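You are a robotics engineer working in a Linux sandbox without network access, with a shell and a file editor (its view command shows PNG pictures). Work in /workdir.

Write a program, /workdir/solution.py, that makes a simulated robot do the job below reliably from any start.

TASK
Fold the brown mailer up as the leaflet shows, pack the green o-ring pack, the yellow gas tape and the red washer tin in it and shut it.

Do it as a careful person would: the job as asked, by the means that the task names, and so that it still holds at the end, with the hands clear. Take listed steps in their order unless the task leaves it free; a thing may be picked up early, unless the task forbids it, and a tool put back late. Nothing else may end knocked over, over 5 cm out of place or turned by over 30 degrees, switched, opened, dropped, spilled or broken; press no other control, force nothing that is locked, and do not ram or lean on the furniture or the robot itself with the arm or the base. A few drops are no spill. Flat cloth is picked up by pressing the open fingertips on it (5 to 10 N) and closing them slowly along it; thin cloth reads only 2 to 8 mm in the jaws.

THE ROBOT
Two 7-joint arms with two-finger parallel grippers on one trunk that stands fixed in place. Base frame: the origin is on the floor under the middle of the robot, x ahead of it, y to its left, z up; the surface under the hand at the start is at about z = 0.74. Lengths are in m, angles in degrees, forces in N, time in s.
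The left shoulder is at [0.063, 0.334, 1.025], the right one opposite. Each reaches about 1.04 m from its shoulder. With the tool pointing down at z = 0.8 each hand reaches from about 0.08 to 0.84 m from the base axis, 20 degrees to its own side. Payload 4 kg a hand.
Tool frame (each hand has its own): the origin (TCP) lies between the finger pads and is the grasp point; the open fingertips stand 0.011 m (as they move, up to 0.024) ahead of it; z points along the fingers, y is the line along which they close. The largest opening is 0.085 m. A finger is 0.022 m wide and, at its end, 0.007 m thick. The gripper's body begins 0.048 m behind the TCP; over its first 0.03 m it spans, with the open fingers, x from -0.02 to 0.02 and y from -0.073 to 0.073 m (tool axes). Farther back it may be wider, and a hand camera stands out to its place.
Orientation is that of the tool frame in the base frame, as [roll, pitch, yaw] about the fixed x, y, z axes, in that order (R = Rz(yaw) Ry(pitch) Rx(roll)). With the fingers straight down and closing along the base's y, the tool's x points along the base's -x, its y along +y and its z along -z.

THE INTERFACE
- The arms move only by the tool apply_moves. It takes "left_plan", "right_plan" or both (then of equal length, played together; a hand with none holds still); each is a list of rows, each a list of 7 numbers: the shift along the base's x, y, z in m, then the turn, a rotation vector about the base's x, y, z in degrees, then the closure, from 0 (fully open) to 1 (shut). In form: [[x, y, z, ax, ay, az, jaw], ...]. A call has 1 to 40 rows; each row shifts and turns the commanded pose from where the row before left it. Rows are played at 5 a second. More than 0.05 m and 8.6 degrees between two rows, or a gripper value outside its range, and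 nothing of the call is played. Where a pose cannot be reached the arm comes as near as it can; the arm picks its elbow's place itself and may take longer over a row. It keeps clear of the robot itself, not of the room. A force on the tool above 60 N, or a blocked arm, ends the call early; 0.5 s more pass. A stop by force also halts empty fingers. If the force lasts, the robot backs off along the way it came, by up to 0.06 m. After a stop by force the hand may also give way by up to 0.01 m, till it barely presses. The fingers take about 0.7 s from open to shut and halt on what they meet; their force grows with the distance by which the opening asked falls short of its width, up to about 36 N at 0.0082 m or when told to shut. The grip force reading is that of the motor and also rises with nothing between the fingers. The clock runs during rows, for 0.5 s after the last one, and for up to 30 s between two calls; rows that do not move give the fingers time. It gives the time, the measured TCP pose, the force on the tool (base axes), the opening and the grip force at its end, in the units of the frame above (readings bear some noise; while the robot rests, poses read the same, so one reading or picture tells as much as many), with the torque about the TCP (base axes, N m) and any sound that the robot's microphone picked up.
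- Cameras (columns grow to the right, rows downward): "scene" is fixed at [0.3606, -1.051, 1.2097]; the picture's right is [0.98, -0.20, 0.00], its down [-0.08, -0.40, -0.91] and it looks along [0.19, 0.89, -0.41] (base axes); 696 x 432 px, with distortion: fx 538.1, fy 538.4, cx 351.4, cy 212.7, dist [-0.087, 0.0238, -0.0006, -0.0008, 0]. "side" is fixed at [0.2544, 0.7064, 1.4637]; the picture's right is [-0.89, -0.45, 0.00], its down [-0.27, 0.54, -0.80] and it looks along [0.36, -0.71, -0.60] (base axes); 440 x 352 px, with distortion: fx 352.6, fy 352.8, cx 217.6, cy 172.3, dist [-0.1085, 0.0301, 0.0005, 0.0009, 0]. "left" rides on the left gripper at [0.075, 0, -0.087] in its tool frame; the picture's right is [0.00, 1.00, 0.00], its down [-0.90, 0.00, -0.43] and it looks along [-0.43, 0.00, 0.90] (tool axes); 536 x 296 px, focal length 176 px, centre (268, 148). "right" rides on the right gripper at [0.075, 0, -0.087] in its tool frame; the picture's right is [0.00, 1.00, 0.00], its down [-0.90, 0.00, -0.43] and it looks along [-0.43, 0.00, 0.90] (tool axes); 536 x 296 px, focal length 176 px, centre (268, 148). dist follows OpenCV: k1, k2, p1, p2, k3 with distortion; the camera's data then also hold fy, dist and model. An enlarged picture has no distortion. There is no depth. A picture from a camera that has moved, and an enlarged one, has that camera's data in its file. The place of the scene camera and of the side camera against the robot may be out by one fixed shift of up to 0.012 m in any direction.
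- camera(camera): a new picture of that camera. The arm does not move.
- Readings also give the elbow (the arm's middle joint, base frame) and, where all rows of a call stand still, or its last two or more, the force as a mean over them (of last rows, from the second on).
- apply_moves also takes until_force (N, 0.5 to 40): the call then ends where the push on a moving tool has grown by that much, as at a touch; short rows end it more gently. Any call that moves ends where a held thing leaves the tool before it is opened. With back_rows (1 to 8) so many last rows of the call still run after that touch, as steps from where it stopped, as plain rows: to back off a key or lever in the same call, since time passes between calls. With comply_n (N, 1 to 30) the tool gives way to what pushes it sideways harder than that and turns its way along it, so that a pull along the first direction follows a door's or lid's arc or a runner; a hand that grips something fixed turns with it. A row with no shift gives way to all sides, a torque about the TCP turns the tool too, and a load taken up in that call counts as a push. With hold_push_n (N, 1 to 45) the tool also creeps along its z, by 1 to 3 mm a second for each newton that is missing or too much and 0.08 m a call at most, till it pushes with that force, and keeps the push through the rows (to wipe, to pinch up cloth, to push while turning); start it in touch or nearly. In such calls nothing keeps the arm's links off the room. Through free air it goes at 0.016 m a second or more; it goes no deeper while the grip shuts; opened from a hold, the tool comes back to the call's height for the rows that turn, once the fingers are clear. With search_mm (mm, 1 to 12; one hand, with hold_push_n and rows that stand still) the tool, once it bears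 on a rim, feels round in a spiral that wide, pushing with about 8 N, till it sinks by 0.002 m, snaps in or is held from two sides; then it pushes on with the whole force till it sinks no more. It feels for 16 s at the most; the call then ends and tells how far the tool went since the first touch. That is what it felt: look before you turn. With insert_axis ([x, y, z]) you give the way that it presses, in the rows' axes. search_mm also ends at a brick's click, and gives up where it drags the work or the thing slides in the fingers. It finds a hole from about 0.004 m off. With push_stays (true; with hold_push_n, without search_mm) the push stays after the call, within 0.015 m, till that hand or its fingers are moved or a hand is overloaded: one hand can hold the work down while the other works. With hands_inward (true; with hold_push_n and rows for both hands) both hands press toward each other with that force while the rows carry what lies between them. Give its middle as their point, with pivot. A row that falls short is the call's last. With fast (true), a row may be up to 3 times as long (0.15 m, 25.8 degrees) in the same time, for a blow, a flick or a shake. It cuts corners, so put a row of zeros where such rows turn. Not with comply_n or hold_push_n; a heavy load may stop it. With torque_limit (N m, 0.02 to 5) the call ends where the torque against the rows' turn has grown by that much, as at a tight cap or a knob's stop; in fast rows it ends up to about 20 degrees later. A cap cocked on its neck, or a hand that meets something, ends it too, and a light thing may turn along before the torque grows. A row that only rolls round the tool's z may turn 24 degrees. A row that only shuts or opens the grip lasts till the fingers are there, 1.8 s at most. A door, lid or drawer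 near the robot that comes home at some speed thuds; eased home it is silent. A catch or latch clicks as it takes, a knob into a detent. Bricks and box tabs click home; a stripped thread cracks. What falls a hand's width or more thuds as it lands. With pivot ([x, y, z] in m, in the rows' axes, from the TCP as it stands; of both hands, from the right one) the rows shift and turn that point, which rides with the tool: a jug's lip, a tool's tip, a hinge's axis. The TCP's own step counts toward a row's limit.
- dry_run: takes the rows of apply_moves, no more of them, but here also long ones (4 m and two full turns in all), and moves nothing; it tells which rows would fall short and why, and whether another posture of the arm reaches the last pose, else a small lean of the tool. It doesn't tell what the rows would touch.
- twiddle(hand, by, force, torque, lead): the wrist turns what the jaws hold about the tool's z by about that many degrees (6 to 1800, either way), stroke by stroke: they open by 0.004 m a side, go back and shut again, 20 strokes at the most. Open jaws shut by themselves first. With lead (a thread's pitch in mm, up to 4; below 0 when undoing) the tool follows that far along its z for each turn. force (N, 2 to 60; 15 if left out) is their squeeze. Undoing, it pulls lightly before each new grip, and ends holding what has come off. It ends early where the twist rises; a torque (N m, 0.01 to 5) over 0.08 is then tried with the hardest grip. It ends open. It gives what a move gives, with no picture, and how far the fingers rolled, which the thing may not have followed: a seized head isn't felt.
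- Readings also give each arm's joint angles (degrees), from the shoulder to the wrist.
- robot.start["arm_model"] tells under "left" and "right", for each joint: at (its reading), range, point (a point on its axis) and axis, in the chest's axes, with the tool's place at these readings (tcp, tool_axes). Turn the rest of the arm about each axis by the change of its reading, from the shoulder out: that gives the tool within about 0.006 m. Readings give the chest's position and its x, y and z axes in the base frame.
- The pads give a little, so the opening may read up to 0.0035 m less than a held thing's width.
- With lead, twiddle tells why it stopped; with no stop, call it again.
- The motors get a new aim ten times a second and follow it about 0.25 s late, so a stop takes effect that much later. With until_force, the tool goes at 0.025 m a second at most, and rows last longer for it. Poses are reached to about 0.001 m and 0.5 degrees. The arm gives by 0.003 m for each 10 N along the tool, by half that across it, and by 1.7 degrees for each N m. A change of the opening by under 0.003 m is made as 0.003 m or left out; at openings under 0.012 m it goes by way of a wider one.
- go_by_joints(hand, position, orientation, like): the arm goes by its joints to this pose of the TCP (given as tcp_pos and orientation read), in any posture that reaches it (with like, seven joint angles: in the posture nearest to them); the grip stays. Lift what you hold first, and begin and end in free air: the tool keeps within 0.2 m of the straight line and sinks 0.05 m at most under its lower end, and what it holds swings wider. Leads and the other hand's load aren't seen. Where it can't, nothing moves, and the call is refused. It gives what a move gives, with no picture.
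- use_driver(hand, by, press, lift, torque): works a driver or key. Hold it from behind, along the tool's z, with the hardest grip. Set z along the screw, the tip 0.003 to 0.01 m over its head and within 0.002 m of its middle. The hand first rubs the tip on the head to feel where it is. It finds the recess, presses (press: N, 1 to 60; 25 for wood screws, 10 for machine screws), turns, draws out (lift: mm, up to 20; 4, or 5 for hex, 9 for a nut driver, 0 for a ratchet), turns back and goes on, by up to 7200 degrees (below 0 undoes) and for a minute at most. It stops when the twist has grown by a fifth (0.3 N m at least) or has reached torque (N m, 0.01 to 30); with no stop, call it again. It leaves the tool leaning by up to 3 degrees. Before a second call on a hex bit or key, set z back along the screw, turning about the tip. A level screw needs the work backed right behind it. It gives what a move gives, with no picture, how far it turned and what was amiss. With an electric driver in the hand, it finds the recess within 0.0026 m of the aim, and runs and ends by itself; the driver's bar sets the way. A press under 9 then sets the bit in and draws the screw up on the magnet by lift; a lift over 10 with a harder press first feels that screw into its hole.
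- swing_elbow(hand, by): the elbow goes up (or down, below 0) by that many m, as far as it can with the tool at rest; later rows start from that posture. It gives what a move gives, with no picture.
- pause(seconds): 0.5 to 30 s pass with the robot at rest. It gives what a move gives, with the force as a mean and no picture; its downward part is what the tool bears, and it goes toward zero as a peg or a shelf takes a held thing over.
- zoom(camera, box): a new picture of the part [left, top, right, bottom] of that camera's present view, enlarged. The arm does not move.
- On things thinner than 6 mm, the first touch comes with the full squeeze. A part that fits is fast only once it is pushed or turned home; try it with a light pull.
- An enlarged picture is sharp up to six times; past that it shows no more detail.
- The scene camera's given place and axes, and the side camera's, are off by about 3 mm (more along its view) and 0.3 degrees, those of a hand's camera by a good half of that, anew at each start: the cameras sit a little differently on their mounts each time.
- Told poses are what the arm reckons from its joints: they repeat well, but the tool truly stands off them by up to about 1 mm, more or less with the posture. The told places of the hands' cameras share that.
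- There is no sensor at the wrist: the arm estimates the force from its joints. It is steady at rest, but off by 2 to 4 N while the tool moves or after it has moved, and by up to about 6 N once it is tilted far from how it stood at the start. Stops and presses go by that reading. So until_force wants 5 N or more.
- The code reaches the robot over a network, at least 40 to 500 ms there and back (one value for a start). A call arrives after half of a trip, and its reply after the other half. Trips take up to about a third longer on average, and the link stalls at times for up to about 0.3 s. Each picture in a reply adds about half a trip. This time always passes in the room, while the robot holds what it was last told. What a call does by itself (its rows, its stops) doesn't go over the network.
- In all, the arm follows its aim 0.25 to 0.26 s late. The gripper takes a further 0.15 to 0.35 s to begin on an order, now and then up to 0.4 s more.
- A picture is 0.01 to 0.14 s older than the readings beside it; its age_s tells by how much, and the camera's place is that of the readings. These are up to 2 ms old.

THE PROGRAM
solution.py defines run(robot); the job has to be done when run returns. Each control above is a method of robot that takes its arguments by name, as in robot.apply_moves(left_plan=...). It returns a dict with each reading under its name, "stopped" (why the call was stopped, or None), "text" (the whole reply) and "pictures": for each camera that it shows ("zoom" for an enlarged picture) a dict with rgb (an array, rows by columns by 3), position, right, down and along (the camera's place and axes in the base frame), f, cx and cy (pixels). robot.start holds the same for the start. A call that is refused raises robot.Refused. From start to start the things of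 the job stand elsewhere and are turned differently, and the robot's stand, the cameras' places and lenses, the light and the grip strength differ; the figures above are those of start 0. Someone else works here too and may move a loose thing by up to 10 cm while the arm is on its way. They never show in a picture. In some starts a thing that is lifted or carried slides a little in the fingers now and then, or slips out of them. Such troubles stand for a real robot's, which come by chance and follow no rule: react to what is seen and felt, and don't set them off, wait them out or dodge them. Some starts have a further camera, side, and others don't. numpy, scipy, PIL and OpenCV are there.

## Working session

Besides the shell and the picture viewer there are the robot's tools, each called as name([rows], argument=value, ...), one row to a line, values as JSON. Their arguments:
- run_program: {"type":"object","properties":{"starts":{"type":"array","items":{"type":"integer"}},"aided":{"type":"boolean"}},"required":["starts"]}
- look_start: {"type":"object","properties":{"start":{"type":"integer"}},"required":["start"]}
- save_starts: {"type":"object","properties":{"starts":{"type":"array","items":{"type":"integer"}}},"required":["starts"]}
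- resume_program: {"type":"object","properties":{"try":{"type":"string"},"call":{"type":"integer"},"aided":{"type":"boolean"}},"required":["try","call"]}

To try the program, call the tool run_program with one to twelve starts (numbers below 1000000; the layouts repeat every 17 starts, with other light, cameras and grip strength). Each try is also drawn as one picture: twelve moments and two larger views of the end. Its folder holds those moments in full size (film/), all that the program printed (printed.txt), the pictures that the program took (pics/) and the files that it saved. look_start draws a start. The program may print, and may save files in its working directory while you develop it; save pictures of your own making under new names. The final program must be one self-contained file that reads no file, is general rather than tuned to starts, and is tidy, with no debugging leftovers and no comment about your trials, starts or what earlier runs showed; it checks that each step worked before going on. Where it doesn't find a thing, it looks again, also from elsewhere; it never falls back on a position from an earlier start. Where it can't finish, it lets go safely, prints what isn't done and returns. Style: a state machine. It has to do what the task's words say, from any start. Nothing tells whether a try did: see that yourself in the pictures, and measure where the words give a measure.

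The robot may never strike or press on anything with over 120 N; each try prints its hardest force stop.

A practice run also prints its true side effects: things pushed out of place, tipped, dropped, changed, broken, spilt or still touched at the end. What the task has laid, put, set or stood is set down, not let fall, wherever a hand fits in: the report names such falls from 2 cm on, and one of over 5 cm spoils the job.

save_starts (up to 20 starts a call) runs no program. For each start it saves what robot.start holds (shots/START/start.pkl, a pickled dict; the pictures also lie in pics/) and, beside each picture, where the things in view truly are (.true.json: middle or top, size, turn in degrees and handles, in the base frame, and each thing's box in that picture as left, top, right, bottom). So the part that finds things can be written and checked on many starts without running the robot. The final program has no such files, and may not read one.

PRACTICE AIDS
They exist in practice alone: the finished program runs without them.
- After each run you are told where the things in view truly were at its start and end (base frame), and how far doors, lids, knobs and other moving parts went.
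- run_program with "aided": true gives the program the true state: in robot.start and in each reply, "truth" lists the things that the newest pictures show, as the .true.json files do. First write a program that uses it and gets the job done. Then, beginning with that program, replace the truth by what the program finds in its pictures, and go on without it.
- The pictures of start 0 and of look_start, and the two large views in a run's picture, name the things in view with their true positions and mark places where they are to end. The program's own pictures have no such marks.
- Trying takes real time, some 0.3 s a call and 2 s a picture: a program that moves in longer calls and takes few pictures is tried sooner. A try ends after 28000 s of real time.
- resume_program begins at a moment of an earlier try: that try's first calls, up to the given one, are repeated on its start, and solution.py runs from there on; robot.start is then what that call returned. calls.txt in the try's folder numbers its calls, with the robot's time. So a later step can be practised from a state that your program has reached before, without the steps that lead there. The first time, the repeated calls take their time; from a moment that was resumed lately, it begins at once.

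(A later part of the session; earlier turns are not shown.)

```bash
cd /workdir; sed -n 1,420p src/e_job.py
```

```text
# ---------------------------------------------------------------------------------- the job

BASE = Place(0, 0, 0)
HOME = Place(530, 0, -90)
PARK = {s: Pose(vec(440, -300 * s, 1020), attitude(0, 0, 180), 0.0) for s in SIDES}
LOOKOUT = {s: Pose(vec(395, -260 * s, 1145), attitude(180, 15, 180), 0.0) for s in SIDES}
LOOKOUT_SHIFTS = ((0, 0, 0), (90, 0, 0), (0, 130, -40), (60, -90, -60))
CELLS = np.dstack([*np.meshgrid(*TABLE_GRID, indexing="ij"),
                   np.full([len(axis) for axis in TABLE_GRID], TABLE)])


def lookout(side, shift):
    return LOOKOUT[side]._replace(pos=LOOKOUT[side].pos + vec(1, -side, 1) * shift)


def room_around(mask):
    """For each cell of TABLE_GRID the distance to the nearest one in mask."""
    return 4.0 * cv2.distanceTransform((~mask).astype(np.uint8), cv2.DIST_L2, 5)


def cell_of(place):
    return tuple(np.abs(axis - value).argmin() for axis, value in zip(TABLE_GRID, (place.x, place.y)))


def is_near(place, goal):
    return np.all(np.abs(place.offset_to(goal)) < (7, 10, 2.5))


def radius_of(name):
    return np.linalg.norm(rim(name), axis=1).max()


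def work_zone():
    """Where the hands come down low while they fold the mailer at HOME."""
    u, v, _ = np.abs(HOME.from_base(CELLS)).transpose(2, 0, 1)
    return ((u < 380) & (v < 75)) | ((u < 290) & (v < 150)) | (footprint(HOME, TABLE_GRID) > 0)


def way_home(place, clutter):
    """Where to drag the blank next on its way HOME past the clutter, and all that this way sweeps."""
    ways = []
    spin = wrap(HOME.yaw - place.yaw)
    for dx, dy in ((0, 0), (0, -40), (-30, -80), (0, 40)):
        for by in (spin, spin - 360 * np.sign(spin)):
            pivot = Place(HOME.x + dx, HOME.y + dy, place.yaw)
            stops = [pivot.moved(0, 0, angle) for angle in steps(0, by, 60)] + [HOME]
            if np.linalg.norm(pivot.origin - place.origin) > 30 and (abs(by) > 45 or dx or dy):
                stops.insert(0, pivot)
            swept = 0
            for last, stop in zip([place] + stops, stops):
                for share in np.linspace(0, 1, 16):
                    swept |= footprint(last.moved(*(share * last.offset_to(stop))), TABLE_GRID)
            near = np.sum(clutter & (room_around(swept > 0) < 25))
            stop = next((stop for stop in stops if not is_near(place, stop)), HOME)
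            ways.append((near + abs(by) / 10 + np.hypot(dx, dy) / 10, stop, swept > 0))
    return min(ways, key=lambda way: way[0])[1:]


def ear_axes(wall, ear):
    """For the right back ear: the directions out along it, up its wall and off its inner face."""
    (cw, sw), (ce, se) = cos_sin(wall), cos_sin(ear)
    inward = vec(0, -sw, cw)
    return X * ce + inward * se, vec(0, cw, sw), inward * ce - X * se


def flap_sweep(angle, radius):
    """Where a finger's pad lies on a flap bent by angle: beyond its crease, and off the panel."""
    c, s = cos_sin(angle)
    return radius * c + HALF * s, radius * s - HALF * c - np.interp(angle, (75, 105), (7, 0))


EAR_ROOT = vec(95, 59, HALF)
LID_HINGE = vec(0, 60.5, 70.4)
WING_GRIP, WING_HEIGHT = attitude(0, 80, 180), 76
BERTHS = {PACK: (0, -23), TAPE: (20, 29), TIN: (-22, 29)}


class GiveUp(Exception):
    """A step has failed too often."""


class Job:
    """The state machine. Each state does one step, checks it and returns the next state."""

    def __init__(self, robot):
        self.rig = Rig(robot)
        self.mailer = None
        self.unsure = {}
        self.goods = {}
        self.bare = self.clutter = None
        self.tries = {}
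        self.fixed = []
        self.packed = []
        self.holding = None

    def attempt(self, what, most):
        self.tries[what] = self.tries.get(what, 0) + 1
        if self.tries[what] > most:
            raise GiveUp(f"could not {what}")

    def note(self, tag, *sides):
        pass

    # ---- moves and looks that all states share

    def tip(self, side, point, rot, gap=0.0, finger=0, end=BACK):
        return tip_pose(self.mailer.place, side, point, rot, gap, finger, end)

    def reorient(self, side, pose, flipped=False):
        """At the parking place, takes up the posture from which a straight move leads to pose."""
        rig, arm = self.rig, self.rig.arms[side]
        if np.linalg.norm(rig.aim[side].pos - PARK[side].pos) > 3:
            rig.move(side, [rig.aim[side]._replace(pos=PARK[side].pos)], rest=0)
        ready = pose._replace(pos=PARK[side].pos)
        joints = arm.solve(ready, arm.posture(pose, flipped)[0])[0]
        if np.abs(joints - rig.read(side, "joint angles")).max() > 25:
            rig.jump(side, ready, joints)
        rig.move(side, [ready], rest=0)

    def park(self, *sides):
        for side in sides:
            aim = self.rig.aim[side]
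            if (np.linalg.norm(aim.pos - PARK[side].pos) > 1 or aim.gap > 0
                    or np.linalg.norm(turn_between(aim.rot, PARK[side].rot)) > 1):
                self.reorient(side, PARK[side])

    def close_views(self, sides=SIDES):
        rots, shifts = self.mailer.frames()
        outline = np.vstack([panel.outline @ rot.T + shift
                             for panel, rot, shift in zip(PANELS.values(), rots, shifts)])
        views = [self.rig.view(side, outline) for side in sides]
        for view in views:
            view.find_edges(self.mailer.place.origin)
        return views

    def expect(self, name, bend, low, high):
        """Notes how a crease should come out of a step, and how it might."""
        self.mailer.bends[name], self.unsure[name] = bend, (low, high)

    def look(self, sides=SIDES):
        """Parks these hands and measures the mailer anew with their cameras."""
        self.park(*sides)
        mailer, quality = track(self.mailer, self.close_views(sides), self.unsure, self.fixed)
        if quality < 0.5:
            self.rig.move_both({s: [LOOKOUT[s]] for s in sides}, rest=2)
            mailer, quality = track(self.mailer, self.close_views(sides), self.unsure, self.fixed)
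        if quality < 0.45:
            raise Setback("the mailer is not to be seen")
        self.mailer = mailer
        self.note(f"look {quality:.2f}")
        self.unsure = {}

    def hold_floor(self, side, spot, camera, gap, force):
        """Presses that hand's fingertips on the floor panel and leaves them there."""
        def over(height):
            return self.tip(side, (*spot, CARD + height), attitude(0, 0, camera), gap)

        self.reorient(side, over(100))
        self.rig.move(side, [over(170), over(100)])
        self.look([-side])
        self.rig.move(side, [over(100), over(5)])
        self.rig.move(side, [self.rig.aim[side]], rest=6, hold_push_n=force, push_stays=True)
        self.note("hold", side)

    def let_go_of_floor(self, side):
        self.rig.settle(side)
        self.rig.move(side, [raised(self.rig.aim[side], 170)])

    # ---- finding things and making room

    def survey(self):
        """Finds the blank and the goods, from further places if need be."""
        self.goods = {}
        for shift in LOOKOUT_SHIFTS:
            self.rig.move_both({s: [lookout(s, shift)] for s in SIDES}, rest=2)
            views = [self.rig.view(side) for side in SIDES]
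            self.mailer = find_blank(views)
            self.bare, self.clutter = table_map(views)
            for name in GOODS:
                match, place = max((find_good(name, view) for view in views), key=lambda f: f[0])
                if match > 0.65:
                    self.goods[name] = place
            votes = support(self.mailer, views)
            if len(votes) > 200 and votes.mean() > 0.5 and len(self.goods) == len(GOODS):
                return self.make_room
        raise Setback("the blank or one of the goods is not to be seen")

    def make_room(self):
        """Moves one of the goods out of the way of the blank and the hands, or else the blank."""
        clutter = self.clutter & (CELLS[..., 0] > 460)
        for place in self.goods.values():
            clutter &= np.linalg.norm(CELLS - place.origin, axis=2) > 60
        stop, swept = way_home(self.mailer.place, clutter)
        room = room_around(swept | work_zone())
        for name, place in self.goods.items():
            if room[cell_of(place)] < radius_of(name) + 5:
                self.attempt(f"move the {name} aside", 5)
                self.put_aside(name, room)
                self.park(*SIDES)
                return self.survey
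        if is_near(self.mailer.place, HOME):
            return self.calibrate
        self.attempt("square the blank to the robot", 16)
        self.drag(stop)
        return self.survey

    def drag(self, goal):
        """Presses both hands' fingertips on the blank and slides it to goal."""
        rig, start = self.rig, self.mailer.place
        way = start.offset_to(goal)
        hands = Place(start.x, start.y, -90 - way[2] / 2)

        def press(side, share, height=0.0):
            return tip_pose(hands.moved(*(share * way)), side, (115, 0, CARD + height),
                            attitude(0, 0, 255))

        rig.move_both({s: [press(s, 0, 60), press(s, 0, 4)] for s in SIDES})
        rig.move_both({s: [rig.aim[s]] for s in SIDES}, rest=8, hold_push_n=8)
        depth = {s: rig.aim[s].pos[2] - press(s, 0).pos[2] for s in SIDES}
        give = 5 / (np.hypot(*way[:2]) + 115 * np.radians(abs(way[2])))
        rig.move_both({s: [press(s, share, depth[s]) for share in steps(0, 1 + give, 0.1)]
                       for s in SIDES}, step=12, swing=5, rest=2, hold_push_n=8)
        rig.move_both({s: [press(s, 1, depth[s]), press(s, 1, 60)] for s in SIDES})
        self.mailer = Mailer(goal)
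        self.note("drag")

    def calibrate(self):
        """Looks at the flat blank from opposite sides to learn how the cameras are mounted."""
        self.park(*SIDES)
        views = self.close_views()
        for side in SIDES:
            across = tip_pose(HOME, side, (170, 100, 300), attitude(0, 0, 90))
            self.reorient(side, across)
            self.rig.move(side, [across], rest=2)
            views += self.close_views([side])
        self.mailer = refine(search_place(self.mailer, views, 10, 2), views)
        if support(self.mailer, views).mean() < 0.45:
            return self.survey
        self.mailer = refine(self.mailer, views, mounts=list(self.rig.mounts.values()))
        return self.lift_ears

    # ---- handling the goods

    def reachable(self, side, poses):
        """Whether the arm can go through these poses without changing its posture."""
        arm = self.rig.arms[side]
        joints, miss = arm.posture(poses[0])
        for last, pose in zip(poses, poses[1:]):
            spin = turn_between(last.rot, pose.rot)
            for share in (0.25, 0.5, 0.75, 1):
                between = Pose(last.pos + share * (pose.pos - last.pos), turn(spin, share) @ last.rot, 0)
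                joints, more, _ = arm.solve(between, joints, 20)
                cramped = np.minimum(joints - arm.low, arm.high - joints).min() < 6
                miss = max(miss, more + 10 * cramped)
        return miss < 1.5

    def choose_grip(self, name, side, leans, widths, onward):
        """The handiest grip on one of the goods from which onward(grip) can be reached."""
        place, good = self.goods[name], GOODS[name]
        others = [(other.origin, radius_of(n)) for n, other in self.goods.items() if n != name]
        options = []
        for width in widths:
            if name == PACK:
                headings = place.yaw + 90 * (width == good.length) + vec(0, 180)
            else:
                headings = np.arange(0, 360, 20)
            for heading in headings:
                frame = Place(place.x, place.y, heading)
                fingers = frame.to_base([(0, s * (width / 2 + 13), 0) for s in (1, -1)])
                room = min([12] + [np.linalg.norm(fingers - p, axis=1).min() - r - 12 for p, r in others])
                for lean in leans:
                    grip = tip_pose(frame, RIGHT, (0, 0, 3.5 + abs(lean) / 8), attitude(0, lean, 0), width)
                    cost = abs(wrap(heading - 180)) / 30 + 20 * leans.index(lean) - 3 * room
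                    options.append((cost, len(options), grip))
        for _, _, grip in sorted(options):
            if self.reachable(side, [raised(grip, 70), grip, *onward(grip)]):
                return grip
        return None

    def pick(self, name, side, leans, widths, onward):
        """Looks at one of the goods from close above, grips it and returns that grip."""
        rig = self.rig
        for _ in range(4):
            grip, believed = self.choose_grip(name, side, leans, widths, onward), self.goods[name]
            if grip is None:
                return None
            wide = min(grip.gap + 18, OPEN)
            self.reorient(side, raised(grip, 70)._replace(gap=OPEN))
            rig.move(side, [raised(grip, 160)._replace(gap=OPEN)], rest=0)
            for height in (70, 32):
                rig.move(side, [raised(grip, height)._replace(gap=OPEN)], rest=2)
                match, place = find_good(name, rig.view(side))
                self.note(f"{name} {match:.2f}")
                if match < 0.6:
                    raise Setback(f"the {name} is not where it was")
                self.goods[name] = place
                off = believed.offset_to(place)
                off[2] = wrap(2 * off[2]) / 2
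                if np.hypot(*off[:2]) > 20 or abs(off[2]) > 15:
                    rig.move(side, [raised(rig.aim[side], 100)])
                    break
                grip = Pose(grip.pos + vec(*off[:2], 0), turn(Z, off[2]) @ grip.rot, grip.gap)
                believed = place
            else:
                rig.move(side, [raised(grip, 24)._replace(gap=wide)], rest=2)
                rig.move(side, [grip._replace(gap=wide)], step=6, until_force=12)
                if rig.pose(side).pos[2] > grip.pos[2] + 3:
                    raise Setback(f"a finger came down on the {name}")
                rig.grip(side, grip.gap - 5, rest=5)
                self.note("gripped", side)
                return grip
        raise Setback(f"the {name} does not stay in its place")

    def carry(self, name, side, poses, **options):
        """Moves the hand that holds one of the goods, and checks that it still does."""
        gap = self.rig.aim[side].gap
        self.rig.move(side, [pose._replace(gap=gap) for pose in poses], carrying=True, **options)
        self.note("carried", side)
        if self.rig.gap(side) < gap + 1.5:
            raise Setback(f"the {name} is not in the hand")

    def set_down(self, name, side, pose):
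        self.carry(name, side, [raised(pose, 10)], step=15)
        self.rig.move(side, [raised(pose, -2)._replace(gap=self.rig.aim[side].gap)], step=4, until_force=6)
        self.rig.grip(side, min(pose.gap + 7, OPEN))
        self.note("set down", side)

    def put_aside(self, name, room):
        """Moves one of the goods, just above the table, to the nearest place with enough room."""
        place, size = self.goods[name], radius_of(name)
        side = RIGHT if place.y < 0 else LEFT
        reach = np.linalg.norm((CELLS - self.rig.arms[side].points[1])[..., :2], axis=2)
        lack = (np.maximum(size + 25 - room, 0) + 3 * np.maximum(size + 20 - room_around(~self.bare), 0)
                + np.maximum(np.abs(reach - 520) - 130, 0) + np.maximum(side * CELLS[..., 1] + 150, 0))
        for other, there in self.goods.items():
            if other != name:
                lack += 2 * np.maximum(size + radius_of(other) + 35
                                       - np.linalg.norm(CELLS - there.origin, axis=2), 0)
        cost = 10 * lack + np.linalg.norm(CELLS - place.origin, axis=2)
        spot = CELLS[np.unravel_index(cost.argmin(), cost.shape)]

        def onward(grip):
            return [raised(grip, 22), raised(grip._replace(pos=grip.pos + spot - self.goods[name].origin), 22)]

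        grip = self.pick(name, side, (0, 18, -18), {GOODS[name].width, GOODS[name].length}, onward)
        if grip is None:
            raise GiveUp(f"the {name} is out of reach")
        way = onward(grip)
        self.carry(name, side, way[:1], step=10)
        self.carry(name, side, way[1:], step=25)
        self.set_down(name, side, raised(way[1], -22))
        self.rig.move(side, [raised(self.rig.aim[side], 120)])
        self.goods[name] = Place(*spot[:2], self.goods[name].yaw)

    # ---- folding the tray

    def pad_lift(self, side, end, hinge, edge, v, top, camera):
        """Bends a panel that lies flat up by top: the pad of the outer, open finger presses on
        its cut edge, towards the crease at u = hinge, and takes it along by friction."""
        rig = self.rig
        outer = np.sign(attitude(0, 0, camera)[0, 1])

        def pad(u, w, lean=5):
            return self.tip(side, (u, v, w), attitude(0, lean, camera), OPEN, outer, end)

        def swung(angle, radius):
            c, s = cos_sin(angle)
            return pad(hinge + radius * c, table + radius * s, np.interp(angle, (8, top), (5, 25)))

        self.reorient(side, pad(edge + 6, 80))
        rig.move(side, [pad(edge + 6, 80), pad(edge + 6, 6)])
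        rig.move(side, [pad(edge + 6, -4)], step=2, rest=0, until_force=5)
        table = rig.pose(side).pos[2] - pad(0, 0).pos[2] - 0.2
        rig.move(side, [pad(edge + 6, table), pad(edge - 5, table)], step=3)
        self.note(f"preload {table:.1f}", side)
        radius = edge - hinge - 5
        along = side * self.mailer.place.axes[:, 0]
        self.mailer = self.mailer.changed((rig.lag(side) @ along - 5) * along)
        rig.move(side, [swung(angle, radius) for angle in (0, 2, 4, 6, 8, 10, *steps(10, top, 4))])
        self.note("lifted", side)
        rig.move(side, [swung(top, radius + 15), swung(top - 25, radius + 40)], step=15)
        rig.move(side, [raised(rig.aim[side], 40)], rest=0)

    def lift_ears(self):
        """Bends the right ears up a little: they are the handles of the front and back walls."""
        bends = self.mailer.bends
        ends = [end for end in (BACK, FRONT)
                if bends[f"{END[end]} wall"] < 20 and bends[f"right {END[end]} ear"] < 22]
        if not ends:
            return self.raise_walls
        self.attempt("lift the ears off the table", 4)
        self.hold_floor(LEFT, (20, 0), 90, OPEN, 25)
        for end in ends:
            self.expect(f"right {END[end]} ear", 36, 0, 70)
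            self.pad_lift(RIGHT, end, 95, 150, 88, 77, 90 * end)
        self.let_go_of_floor(LEFT)
        self.look()
        return self.lift_ears

    def raise_walls(self):
        """Pinches a wall's ear and bends the wall far over, so that it springs back to upright."""
        rig, bends = self.rig, self.mailer.bends
        ends = [end for end in (BACK, FRONT) if bends[f"{END[end]} wall"] < 70]
        if not ends:
            return self.fold_ears
        end, name = ends[0], END[ends[0]]
        wall, ear = bends[f"{name} wall"], bends[f"right {name} ear"]
        if wall < 20 and ear < 22:
            return self.lift_ears
        self.attempt(f"raise the {name} wall", 4)

        def pinch(angle, gap=0.0, out=0.0):
            tilt = ear if angle == wall else np.interp(angle, (0, 60, 90, 125, 140, 150, 160, 170),
                                                       (min(ear, 40), 18, 5, -8, -18, -36, -55, -70))
            along, up, _ = ear_axes(angle, tilt)
            rot = np.c_[up, np.cross(-along, up), -along]
            rot = turn(rot[:, 1], -22) @ rot
            point = EAR_ROOT + (28 + out) * along + 34 * up
            return self.tip(RIGHT, point, rot, gap, end=end)
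```

```bash
cd /workdir; sed -n '421,$p' src/e_job.py
```

```text
        outside = raised(pinch(wall, 26, 100), 80)
        self.reorient(RIGHT, outside, flipped=True)
        rig.move(RIGHT, [outside, pinch(wall, 26, 45)], rest=0)
        rig.move(RIGHT, [pinch(wall, 26)], step=20)
        rig.grip(RIGHT, 0, rest=5)
        self.note("pinched", RIGHT)
        self.expect(f"{name} wall", 90, 0, 120)
        for side in SIDES:
            self.expect(f"{HAND[side]} {name} ear", -10, -50, 50)
        if end == FRONT:
            self.expect("back wall", 84, 60, 104)
        reached = wall
        for goal in (140, 150, 155, 160, 165):
            rig.move(RIGHT, [pinch(angle) for angle in steps(reached, goal, 5)], rest=2)
            reached = goal
            if rig.read(RIGHT, "ft_force")[2] > 20:
                break
        self.note(f"over {reached}", RIGHT)
        rig.move(RIGHT, [pinch(angle) for angle in steps(reached, 92, 5)], rest=2)
        rig.grip(RIGHT, 22)
        rig.move(RIGHT, [pinch(92, 22, 60), raised(pinch(92, 22, 130), 120)])
        self.look()
        return self.raise_walls

    def fold_ears(self):
        """Sweeps the ears of one side far inwards, so that they spring back to square."""
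        rig = self.rig
        todo = [(side, end) for side in SIDES for end in (FRONT, BACK)
                if self.mailer.bends[f"{HAND[side]} {END[end]} ear"] < 72]
        if not todo:
            return self.straighten_walls
        side, reach_in = todo[0][0], attitude(0, 50, 270)
        self.attempt(f"fold the {HAND[side]} ears in", 4)
        self.hold_floor(-side, (12, -5), 270, OPEN, 20)
        self.reorient(side, self.tip(side, (235, -115, 130), reach_in))
        rig.move(side, [self.tip(side, (235, -60, 130), reach_in)], rest=0)
        for end in [end for s, end in todo if s == side]:
            name = f"{HAND[side]} {END[end]} ear"
            wall, first = self.mailer.bends[f"{END[end]} wall"], -35

            def behind(angle, off=0):
                along, up, inward = ear_axes(wall, angle)
                off += HALF + np.abs(cos_sin(angle)) @ (11, 4.5)
                point = (EAR_ROOT + 38 * along + 13 * up - off * inward) * (1, end, 1)
                swerve = np.interp(angle, (90, 150), (0, -12)) if end == BACK else 0
                return self.tip(side, point, attitude(swerve, 50, 270))

            self.expect(name, 87, -40, 110)
            self.expect(f"{END[end]} wall", wall - 4, 60, 104)
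            rig.move(side, [self.tip(side, (200, 115 * end, 50), reach_in),
                            self.tip(side, (175, 115 * end, 20), reach_in), behind(first, 6)])
            self.note("behind", side)
            rig.move(side, [behind(angle) for angle in steps(first, 170, 10)], step=10)
            self.note("swept", side)
            rig.move(side, [behind(angle) for angle in steps(170, 80, 10)]
                     + [self.tip(side, (135, 20 * end, 25), reach_in),
                        self.tip(side, (190, 20 * end, 35), reach_in)], step=20)
        rig.move(side, [self.tip(side, (250, 0, 150), reach_in)])
        self.let_go_of_floor(-side)
        self.look()
        return self.fold_ears

    def straighten_walls(self):
        """Pushes the front and the back wall upright again, for the sides to fit between them."""
        rig = self.rig
        ends = [end for end in (FRONT, BACK) if self.mailer.bends[f"{END[end]} wall"] < 87.5]
        if not ends:
            return self.roll_sides
        self.attempt("stand the front and back walls upright", 4)
        top = 92 + 3 * self.tries["stand the front and back walls upright"]
        self.hold_floor(LEFT, (20, -12), 270, OPEN, 20)
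        for end in ends:
            rot = attitude(10, 70, 90) if end == BACK else attitude(-20, 45, 270)
            name = f"{END[end]} wall"
            first = min(self.mailer.bends[name] - 5, 70)

            def outside(angle, off=0, u=78):
                c, s = cos_sin(angle)
                return self.tip(RIGHT, (u, end * (59 + 52 * c + (10.4 + off) * s),
                                        HALF + 52 * s - (10 + off) * c), rot)

            away = [self.tip(RIGHT, (230, 120 * end, 150), rot), self.tip(RIGHT, (170, 120 * end, 70), rot)]
            self.expect(name, 90, 60, 104)
            self.reorient(RIGHT, away[0])
            rig.move(RIGHT, away + [outside(first, 8, 110), outside(first, 8), outside(first)])
            rig.move(RIGHT, [outside(85), outside(top)], step=4, rest=3)
            self.note("nudged", RIGHT)
            rig.move(RIGHT, [outside(85), outside(75)], step=5)
            rig.move(RIGHT, away[::-1])
        self.let_go_of_floor(LEFT)
        self.look()
        return self.straighten_walls

    def roll_sides(self):
        """Raises a side, rolls its inner wall over the ears and presses its tabs into the slots."""
        todo = [side for side in SIDES if f"{HAND[side]} inner" not in self.fixed]
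        if not todo:
            return self.pack
        side = todo[0]
        outer, top, inner = (f"{HAND[side]} {part}" for part in ("outer", "top", "inner"))
        self.attempt(f"lock the {HAND[side]} side wall", 4)
        self.hold_floor(-side, (70, -13), 0, 0.0, 22)
        while self.mailer.bends[outer] < 7:
            self.attempt(f"lift the {HAND[side]} side off the table", 4)
            self.expect(outer, 15, 0, 40)
            self.expect(inner, 3, 0, 30)
            self.pad_lift(side, BACK, 98, 240, -8, 58, 270)
            felt = self.mailer.place
            self.look([side])
            self.mailer.place = felt
        rolled = self.mailer.bends[inner] > 45
        self.expect(outer, 51, 0, 96)
        self.mailer.bends.update({top: 33, inner: 77})
        clicks = self.rig.clicks
        self.roll_over(side, rolled)
        self.press_tabs(side, clicks + 2)
        if self.rig.clicks > clicks:
            parts = [outer, top, inner] + [f"{HAND[side]} {end} ear" for end in END.values()]
            self.mailer.bends.update(dict.fromkeys(parts, 90.0))
        self.let_go_of_floor(-side)
        self.look()
        if self.rig.clicks > clicks and self.mailer.bends[outer] > 78:
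            self.mailer.bends.update(dict.fromkeys(parts, 90.0))
            self.fixed += parts
        return self.roll_sides

    def roll_over(self, side, rolled):
        """Brings a lifted side upright and its inner wall down, till the fingers are astride."""
        rig, finger = self.rig, np.sign(attitude(0, 0, 270)[0, 1])

        def under(u, w, lean, gap=OPEN):
            return self.tip(side, (u, -8, w), attitude(0, lean, 270), gap, finger)

        def over(u, w, gap):
            return self.tip(side, (u, -8, w), attitude(0, 0, 270), gap, -finger)

        self.reorient(side, under(255, 75, 35))
        if rolled:
            rig.move(side, [under(255, 75, 35), under(200, 35, 62), under(165, 35, 62)])
            rig.move(side, [under(120, 48, 60), under(101, 50, 55), under(101, 50, 20, 60),
                            under(101, 48, 0, 47)], step=8, swing=5, rest=2)
        else:
            angles = np.arange(16, 105, 8)
            rig.move(side, [under(255, 75, 35), under(255, 11, 64)], rest=0)
            rig.move(side, [under(204, 12, 64)] + [under(98 + 95 * c, HALF + 95 * s, min(60 + angle / 2.5, 70))
                                                   for angle, c, s in zip(angles, *cos_sin(angles))], step=15)
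            self.note("raised", side)
            rig.move(side, [under(75, 94, 70, gap) for gap in steps(OPEN, 0, 12)], rest=2)
            rig.move(side, [under(66, 93, 50, 0), under(60, 90, 25, 0), under(58, 84, 0, 0)], step=10)
            self.note("over", side)
            rig.move(side, [over(58, 84, gap) for gap in steps(0, 70, 10)], rest=2)
            rig.move(side, [over(54, 68, 64), over(54, 58, 52), over(56, 48, 47)], step=5, rest=2)
        self.note("level", side)
        rig.move(side, [over(60, 40, 42), under(102, 28, 0, 38)], step=5)
        self.note("down", side)

    def press_tabs(self, side, clicks):
        """Leans the hand so that its palm bears on the rolled wall, and squeezes that till it clicks."""
        rig = self.rig

        def astride(w, gap, u=94.2):
            return self.tip(side, (u, 10, w), attitude(270, 26, 270), gap)

        rig.move(side, [astride(18, gap, 102 - gap / 2) for gap in (38, 32, 26, 20)] + [astride(18, 15)],
                 step=10, swing=5, rest=3)
        self.note("low", side)
        for w in (5, 2, 0, -2):
            rig.move(side, [astride(w, 15)], step=4, rest=2)
            self.note(f"palm {w}", side)
            rig.grip(side, 0, rest=5)
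            self.note("shut", side)
            rig.grip(side, 15, rest=6)
            self.note("eased", side)
            if rig.clicks >= clicks:
                break
        rig.grip(side, 28)
        rig.move(side, [astride(30, 28)], step=10, rest=0)
        rig.move(side, [astride(150, 28)])

    # ---- packing

    def find_goods(self, names):
        """Looks for these goods on the table and in the mailer, from further places if need be."""
        self.park(*SIDES)
        missing = list(names)
        for shift in LOOKOUT_SHIFTS:
            self.rig.move_both({s: [lookout(s, shift)] for s in SIDES}, rest=2)
            views = [self.rig.view(side) for side in SIDES]
            for name in list(missing):
                match, place = max((find_good(name, view) for view in views), key=lambda f: f[0])
                if match > 0.65:
                    self.goods[name] = place
                    missing.remove(name)
            if not missing:
                return
        raise Setback(f"the {missing[0]} is not to be seen")

    def berth(self, name, grip, height=0.0):
        """The pose in which grip sets one of the goods down at its place in the mailer."""
        place = self.mailer.place
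        heading = np.degrees(np.arctan2(grip.rot[1, 0], grip.rot[0, 0]))
        spot = place.to_base((*BERTHS[name], grip.pos[2] - TABLE + CARD + height))
        spin = turn(Z, place.yaw - 90 - heading)
        return Pose(spot + spin @ (grip.pos - self.goods[name].origin) * (1, 1, 0), spin @ grip.rot, grip.gap)

    def pack(self):
        """Carries the next of the goods, low over the table, to the mailer and sets it down in it."""
        rig, todo = self.rig, [name for name in GOODS if name not in self.packed]
        if not todo:
            return self.shut_lid
        name = todo[0]
        self.attempt(f"pack the {name}", 5)
        self.find_goods(todo[:1])
        side = RIGHT if self.mailer.place.from_base(self.goods[name].origin)[0] > 0 else LEFT

        def onward(grip):
            berth = self.berth(name, grip)
            u, v, _ = self.mailer.place.from_base(berth.pos)
            beside = [berth._replace(pos=berth.pos + self.mailer.place.axes @ (side * out - u, -30 - v, height))
                      for out, height in ((280, 28), (190, 28), (175, 100), (side * u, 100))]
            return [raised(grip, 30), *beside, raised(berth, 90), berth]

        grip = self.pick(name, side, [0 if name == PACK else 20], [GOODS[name].length], onward)
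        if grip is None:
            self.put_aside(name, room_around(work_zone()))
            return self.pack
        way = onward(grip)
        self.carry(name, side, way[:1], step=10)
        self.carry(name, side, way[1:3], step=25, swing=5)
        self.carry(name, side, way[3:5], step=25, rest=2)
        view = rig.view(side)
        view.find_edges(self.mailer.place.origin)
        match, place = find_good(name, view, 100 + CARD)
        self.note(f"in hand {match:.2f} {place and self.mailer.place.from_base(place.origin)}", side)
        self.carry(name, side, way[5:6], step=25)
        self.set_down(name, side, way[6])
        rig.move(side, [raised(rig.aim[side], 110)])
        match, place = find_good(name, rig.view(side), CARD)
        self.note(f"in box {match:.2f} {place and self.mailer.place.from_base(place.origin)}", side)
        if name == TAPE:
            def behind(u, w):
                return self.tip(side, (side * u, BERTHS[name][1], w), attitude(270, 20, 270))

            rig.move(side, [behind(-22, 110)], rest=4)
            rig.move(side, [behind(-22, 9), behind(9, 9), behind(0, 9), behind(0, 110)], step=10)
            self.note("pushed", side)
        self.packed.append(name)
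        self.look()
        return self.pack

    # ---- the lid

    def on_lid(self, side, opening, point, rot, gap, pad=0):
        """A pose in the frame of the lid that stands open by opening. point is (u, how far off the
        inner face, how far from the hinge) for the inner (pad 1) or outer (-1) finger or between."""
        swing = turn(X, 90 - opening)
        return self.tip(side, LID_HINGE + swing @ (vec(1, -1, 1) * point), swing @ rot, gap,
                        -pad * np.sign(rot[1, 1]))

    def clamp_wing(self, side):
        """Sweeps a wing of the upright lid round with one finger and clamps it flat on the lid."""
        rig = self.rig

        def sweep(angle, gap=OPEN):
            beyond, off = flap_sweep(angle, np.interp(angle, (90, 150), (40, 36)))
            return self.on_lid(side, 90, (87 + beyond, off, WING_HEIGHT), WING_GRIP, gap, 1)

        first = self.mailer.bends[f"{HAND[side]} wing"] - 35
        outside = self.on_lid(side, 90, (230, -35, WING_HEIGHT + 40), WING_GRIP, OPEN, 1)
        self.reorient(side, outside)
        rig.move(side, [outside, self.on_lid(side, 90, (170, -35, WING_HEIGHT), WING_GRIP, OPEN, 1), sweep(first)])
        rig.move(side, [sweep(angle) for angle in steps(first, 150, 10)])
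        self.note("swept", side)
        rig.move(side, [sweep(150, gap) for gap in (75, 65, 55, 47, 41)]
                 + [self.on_lid(side, 90, (55, HALF, WING_HEIGHT), WING_GRIP, gap) for gap in (30, 20, 10, 0)],
                 rest=4)
        self.note("clamped", side)
        if not 5 < rig.gap(side) < 12:
            raise Setback(f"the {HAND[side]} wing is not clamped to the lid")

    def release_wing(self, side, opening):
        """Lets a clamped wing rise against the opening finger, and draws the hand out."""
        angles = (160, 150, 135, 120, 105, 90)
        path = [((87 + 24 * c, 24 * s + HALF, WING_HEIGHT), 24 * s + 4.5) for c, s in zip(*cos_sin(angles))]
        path += [((110, 25, WING_HEIGHT), 30), ((190, 25, WING_HEIGHT + 20), 30)]
        self.rig.move(side, [self.on_lid(side, opening, point, WING_GRIP, gap, 1) for point, gap in path], step=10)
        self.note("released", side)

    def crease_tuck(self):
        """With the right hand, which holds the lid from above, folds the tuck flat and lets it rise."""
        rig, rot = self.rig, attitude(0, 0, 0)

        def sweep(angle, gap=OPEN):
            beyond, off = flap_sweep(angle, 42)
            return self.on_lid(RIGHT, 90, (25, off, 114 + beyond), rot, gap, 1)

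        rig.grip(RIGHT, 30)
        rig.move(RIGHT, [self.on_lid(RIGHT, 90, (25, 0, 190), rot, 30),
                         self.on_lid(RIGHT, 90, (25, -25, 190), rot, OPEN, 1)], rest=2)
        rig.move(RIGHT, [sweep(angle) for angle in range(-20, 151, 10)])
        rig.move(RIGHT, [sweep(150, gap) for gap in (70, 55, 40, 30)]
                 + [self.on_lid(RIGHT, 90, (25, -2, 76), rot, 18, -1)], rest=3)
        self.note("tuck flat", RIGHT)
        rig.move(RIGHT, [sweep(150, gap) for gap in (30, 45, 60)] + [sweep(angle, 60) for angle in range(140, 69, -10)]
                 + [self.on_lid(RIGHT, 90, (85, 30, 200), rot, 60, 1)])

    def shut_lid(self):
        """Creases wings and tuck, and lowers the lid with all three held in till they are inside."""
        rig = self.rig
        self.attempt("shut the lid", 1)
        opening = 180 - self.mailer.bends["back wall"] - self.mailer.bends["lid"]
        pinch = self.on_lid(RIGHT, opening, (25, 0, 108), attitude(0, 0, 0), 0.0)
        self.reorient(RIGHT, raised(pinch, 100)._replace(gap=60))
        rig.move(RIGHT, [raised(pinch, 100)._replace(gap=60), pinch._replace(gap=60)])
        rig.grip(RIGHT, 0, rest=5)
        rig.move(RIGHT, [self.on_lid(RIGHT, 90, (25, 0, 108), attitude(0, 0, 0), 0.0)], step=5)
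        self.note("held", RIGHT)
        self.clamp_wing(LEFT)
        self.crease_tuck()
        self.mailer.bends.update({"left wing": 175.0})
        self.fixed.append("left wing")
        self.expect("tuck", 90, 50, 120)
        self.expect("lid", 1, -10, 10)
        self.look([RIGHT])
        self.clamp_wing(RIGHT)

        rig.move_both({s: [raised(self.on_lid(s, opening, (55, HALF, WING_HEIGHT), WING_GRIP, 0.0), -4)
                           for opening in steps(90, 38, 4)] for s in SIDES}, step=20, swing=5)
        self.note("lowered", *SIDES)
        self.release_wing(RIGHT, 38)

        def astride(opening, gap, along=55, off=-HALF):
            rot = turn(X, -52) @ attitude(0, 0, 180)
            return self.on_lid(RIGHT, opening, (15, off, along), rot, gap, -1)

        def flat(opening, off=-HALF):
            return self.on_lid(RIGHT, opening, (15, off, 55), turn(X, opening - 90) @ attitude(0, 0, 180), OPEN, -1)

        above = raised(astride(38, OPEN, 76), 80)
        rig.move(RIGHT, [above._replace(pos=above.pos + self.mailer.place.axes @ (140, 0, 20))])
        rig.move(RIGHT, [above, astride(38, OPEN, 76), astride(38, 70, 76), astride(38, OPEN)])
        rig.move(RIGHT, [astride(38, gap) for gap in (75, 65, 58, 52)], rest=3)
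        self.note("tucked", RIGHT)
        self.release_wing(LEFT, 38)
        rig.move(RIGHT, [astride(opening, 52) for opening in (34, 30, 26, 22)], step=5)
        self.note("22", RIGHT)
        rig.move(RIGHT, [astride(22, gap) for gap in (60, 72, OPEN)], rest=2)
        self.note("eased", RIGHT)
        rig.move(RIGHT, [flat(opening) for opening in (18, 14, 10, 5, 0)], step=8)
        rig.move(RIGHT, [flat(0, 6)], step=3, rest=2)
        self.note("pressed", RIGHT)
        rig.move(RIGHT, [flat(0, -110)], step=20)
        self.mailer.bends.update({"left wing": 90.0, "right wing": 90.0, "tuck": 90.0})
        self.fixed += ["right wing", "tuck"]
        self.expect("lid", 90, 0, 94)
        self.look()
        return None


def run(robot):
    job = Job(robot)
    state = job.survey
    while state:
        state = state()
```

```bash
cd /workdir; cat dev/debug.py; ls runs | tail -8; ls dev
```

```text
# ======== dev hooks
import pickle, time, base64, traceback
from PIL import Image
np.set_printoptions(precision=1,suppress=True,linewidth=200)
_log=open('log.txt','w')
def print(*a): _log.write(' '.join(' '.join(str(x) for x in a).split())+'\n'); _log.flush()
class D: n=0; fresh={}; things={}; k=0; t0=time.time(); views=[]
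TN={'outer':'outer wall','top':'wall top','inner':'inner wall','wing':'lid wing'}
def tname(n):
    p=n.split(); return 'tuck flap' if n=='tuck' else (p[0]+' '+TN[p[1]] if p[-1] in TN else n)
def short(n): return ''.join(w[0] for w in n.split()) if ' ' in n else n
_call=Rig.call
def call(self,name,**k):
    D.n+=1
    try: r=_call(self,name,**k)
    except Setback: D.n-=1; raise
    if 'truth' in r: D.fresh={t['name'].replace('brown mailer ',''):t for t in r['truth']}; D.things.update(D.fresh); D.seen={**(D.seen if name in('zoom','camera') else {}),**D.fresh}
    x=[l[:170] for l in r['text'].split('\n') if l.startswith(('stopped','heard')) and 'by as much as was asked' not in l or 'out of reach' in l]
    if x: print(f'#{D.n} {name}',x)
    return r
Rig.call=call
_view=Rig.view
def view(self,side,around=None):
    v=_view(self,side,around); D.k+=1
    pickle.dump(dict(side=side,rgb=np.uint8(np.exp(v.logs)-11.5),position=v.eye/1000,right=v.axes[:,0],down=v.axes[:,1],along=v.axes[:,2],f=v.focal,cx=v.centre[0]+.5,cy=v.centre[1]+.5,blockers=v.blockers,mount=v.mount.copy(),truth=dict(D.fresh),things=dict(D.things),n=D.n),open(f'v{D.n:03d}.pkl','wb'))
    return v
Rig.view=view
def true_place(T=None):
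    T=T or D.fresh; m=T.get('brown mailer')
    if not m: return None
    P=Place(m['centre'][0]*1000,m['centre'][1]*1000,m['yaw']); a=[(0,0)]; b=[(P.x,P.y)]
    for n,f in (('front wall',(0,-59)),('back wall',(0,59)),('right outer wall',(98,0)),('left outer wall',(-98,0))):
        if n in T: a.append(f); b.append(np.array(T[n]['pivot'][:2])*1000)
    for sd,h in HAND.items():
        if h+' inner wall' in T and abs(T.get(h+' outer wall',{'now':9})['now'])<0.5 and abs(T.get(h+' wall top',{'now':0})['now'])<1: a.append((174*sd,0)); b.append(np.array(T[h+' inner wall']['pivot'][:2])*1000)
    a=np.array(a,float)@[1,1j]; b=np.array(b)@[1,1j]
    z=np.sum(np.conj(a-a.mean())*(b-b.mean()))+100**2*np.exp(1j*np.radians(m['yaw'])); z/=abs(z); c=b.mean()-z*a.mean()
    return Place(c.real,c.imag,np.degrees(np.angle(z)))
def report(job,tag,hands=()):
    o=f'#{D.n} {tag}'+(f' t={job.rig.reading["t"]:.0f}' if '->' in tag else '')
    for s in hands: o+=f' {HAND[s][0].upper()} lag={job.rig.lag(s)@HOME.axes} F={(job.rig.read(s,"ft_force")@HOME.axes).round().astype(int)} g={job.rig.gap(s):.1f}'
    tp=true_place()
    if job.mailer:
        looked='look' in tag or '->' in tag
        if looked: o+=f' at={HOME.offset_to(job.mailer.place).round()}'
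        if tp and (looked or np.abs(tp.offset_to(job.mailer.place)).max()>2): o+=f' err={tp.offset_to(job.mailer.place)}'
        for n in NAMES[1:]:
            t=D.seen.get(tname(n)) if 'look' in tag else D.fresh.get(tname(n)); e=job.mailer.bends[n]
            if 'look' in tag:
                if t and (abs(t['now']-e)>3 or n in job.unsure): o+=f' {short(n)}={e:.0f}/{t["now"]:.0f}'+'!'*int(abs(t['now']-e)>4)
                elif n in job.unsure: o+=f' {short(n)}={e:.0f}/?'
            elif t and abs(t['now']-D.last.get(n,0))>1.5: o+=f' {short(n)}={t["now"]:.0f}'
            if t: D.last[n]=t['now']
    if tp and any(k in tag for k in('set down','pushed','in box','in hand','END')): o+=' true:'+' '.join(n[:3]+str(tp.from_base(np.array(D.fresh[n]['centre'])*1000).round()) for n in GOODS if n in D.fresh)
    print(o)
D.last={}; D.seen={}
def goods_err(job):
    return ' '.join(f'{n[:3]}@{p.x:.0f},{p.y:.0f}'+(' e=%s'%(Place(*np.array(D.things[n]['centre'][:2])*1000,D.things[n]['yaw']).offset_to(p)[:2]) if n in D.things else '') for n,p in job.goods.items())
def checkpoint(job,state):
    keep={k:v for k,v in vars(job).items() if k!='rig'}
    def flat(x):
        if isinstance(x,Place): return ('Place',x.x,x.y,x.yaw)
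        if isinstance(x,Mailer): return ('Mailer',flat(x.place),x.bends)
        if isinstance(x,Pose): return ('Pose',*x)
        if isinstance(x,dict): return {k:flat(v) for k,v in x.items()}
        if callable(x): return ('Method',x.__name__)
        return x
    pickle.dump(dict(job=flat(keep),state=state.__name__,aim=flat(job.rig.aim),mounts=job.rig.mounts,model=D.model,n=D.n),open(f'c{D.n:03d}.pkl','wb'))
def restore(robot,c):
    def back(x):
        if isinstance(x,dict): return {k:back(v) for k,v in x.items()}
        if isinstance(x,tuple) and x and isinstance(x[0],str):
            if x[0]=='Place': return Place(*x[1:])
            if x[0]=='Mailer': return Mailer(back(x[1]),x[2])
            if x[0]=='Pose': return Pose(*x[1:])
            if x[0]=='Method': return getattr(job,x[1])
        return x
    robot.start['arm_model']=c['model']; D.n=c['n']
    if 'left_tcp_pos' not in robot.start: robot.start.update(robot.pause(seconds=0.5)); D.n+=1
    job=Job(robot); vars(job).update(back(c['job'])); job.rig.aim=back(c['aim']); job.rig.mounts=c['mounts']
    if hasattr(job,'locked'): job.mailer.bends['lid']=0
    return job,getattr(job,c['state'])
def snap(job,name,half=250,cam='scene'):
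    if not hasattr(D,cam): setattr(D,cam,job.rig.call('camera',camera=cam)['pictures'][cam])
    c=getattr(D,cam); d=job.mailer.place.to_base((0,0,70))/1000-c['position']; z=d@c['along']; H,W=c['rgb'].shape[:2]
    x,y=c['cx']+c['f']*(d@c['right'])/z,c['cy']+c['f']*(d@c['down'])/z; w=half/1000*c['f']/z
    Image.fromarray(job.rig.call('zoom',camera=cam,box=[int(t) for t in(max(0,x-w),max(0,y-w*H/W),min(W,x+w),min(H,y+w*H/W))])['pictures']['zoom']['rgb']).save(name+'.png')
def note(self,tag,*sides): report(self,'  '+tag,sides)
Job.note=note
RESUME=None; UNTIL=()
def run(robot):
    try:
        if RESUME: job,state=restore(robot,pickle.loads(base64.b64decode(RESUME)))
        else: job=Job(robot); state=job.survey
        D.model=robot.start['arm_model']; D.job=job
        while state and state.__name__ not in UNTIL:
            name=state.__name__
            state=job.step(state) if hasattr(job,'step') else state()
            report(job,name+' -> '+(state.__name__ if state else 'END'))
            if name=='survey': print('   ',goods_err(job))
            if state: checkpoint(job,state)
    except Exception: print(traceback.format_exc()[-900:])
044_start1
044_start11
044_start4
045_start1
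046_start1
047_start1
048_start1
049_start1
b.py
debug.py
e1.py
e2.py
e3.py
kin.py
lib.py
lib0.py
lib1.py
lib2.py
m.sh
mk.sh
off.py
ortho.py
p.sh
q.sh
src_048
steps.py
t1.py
t2.py
t3.py
t4.py
t5.py
v.py
x1.py
x2.py
```

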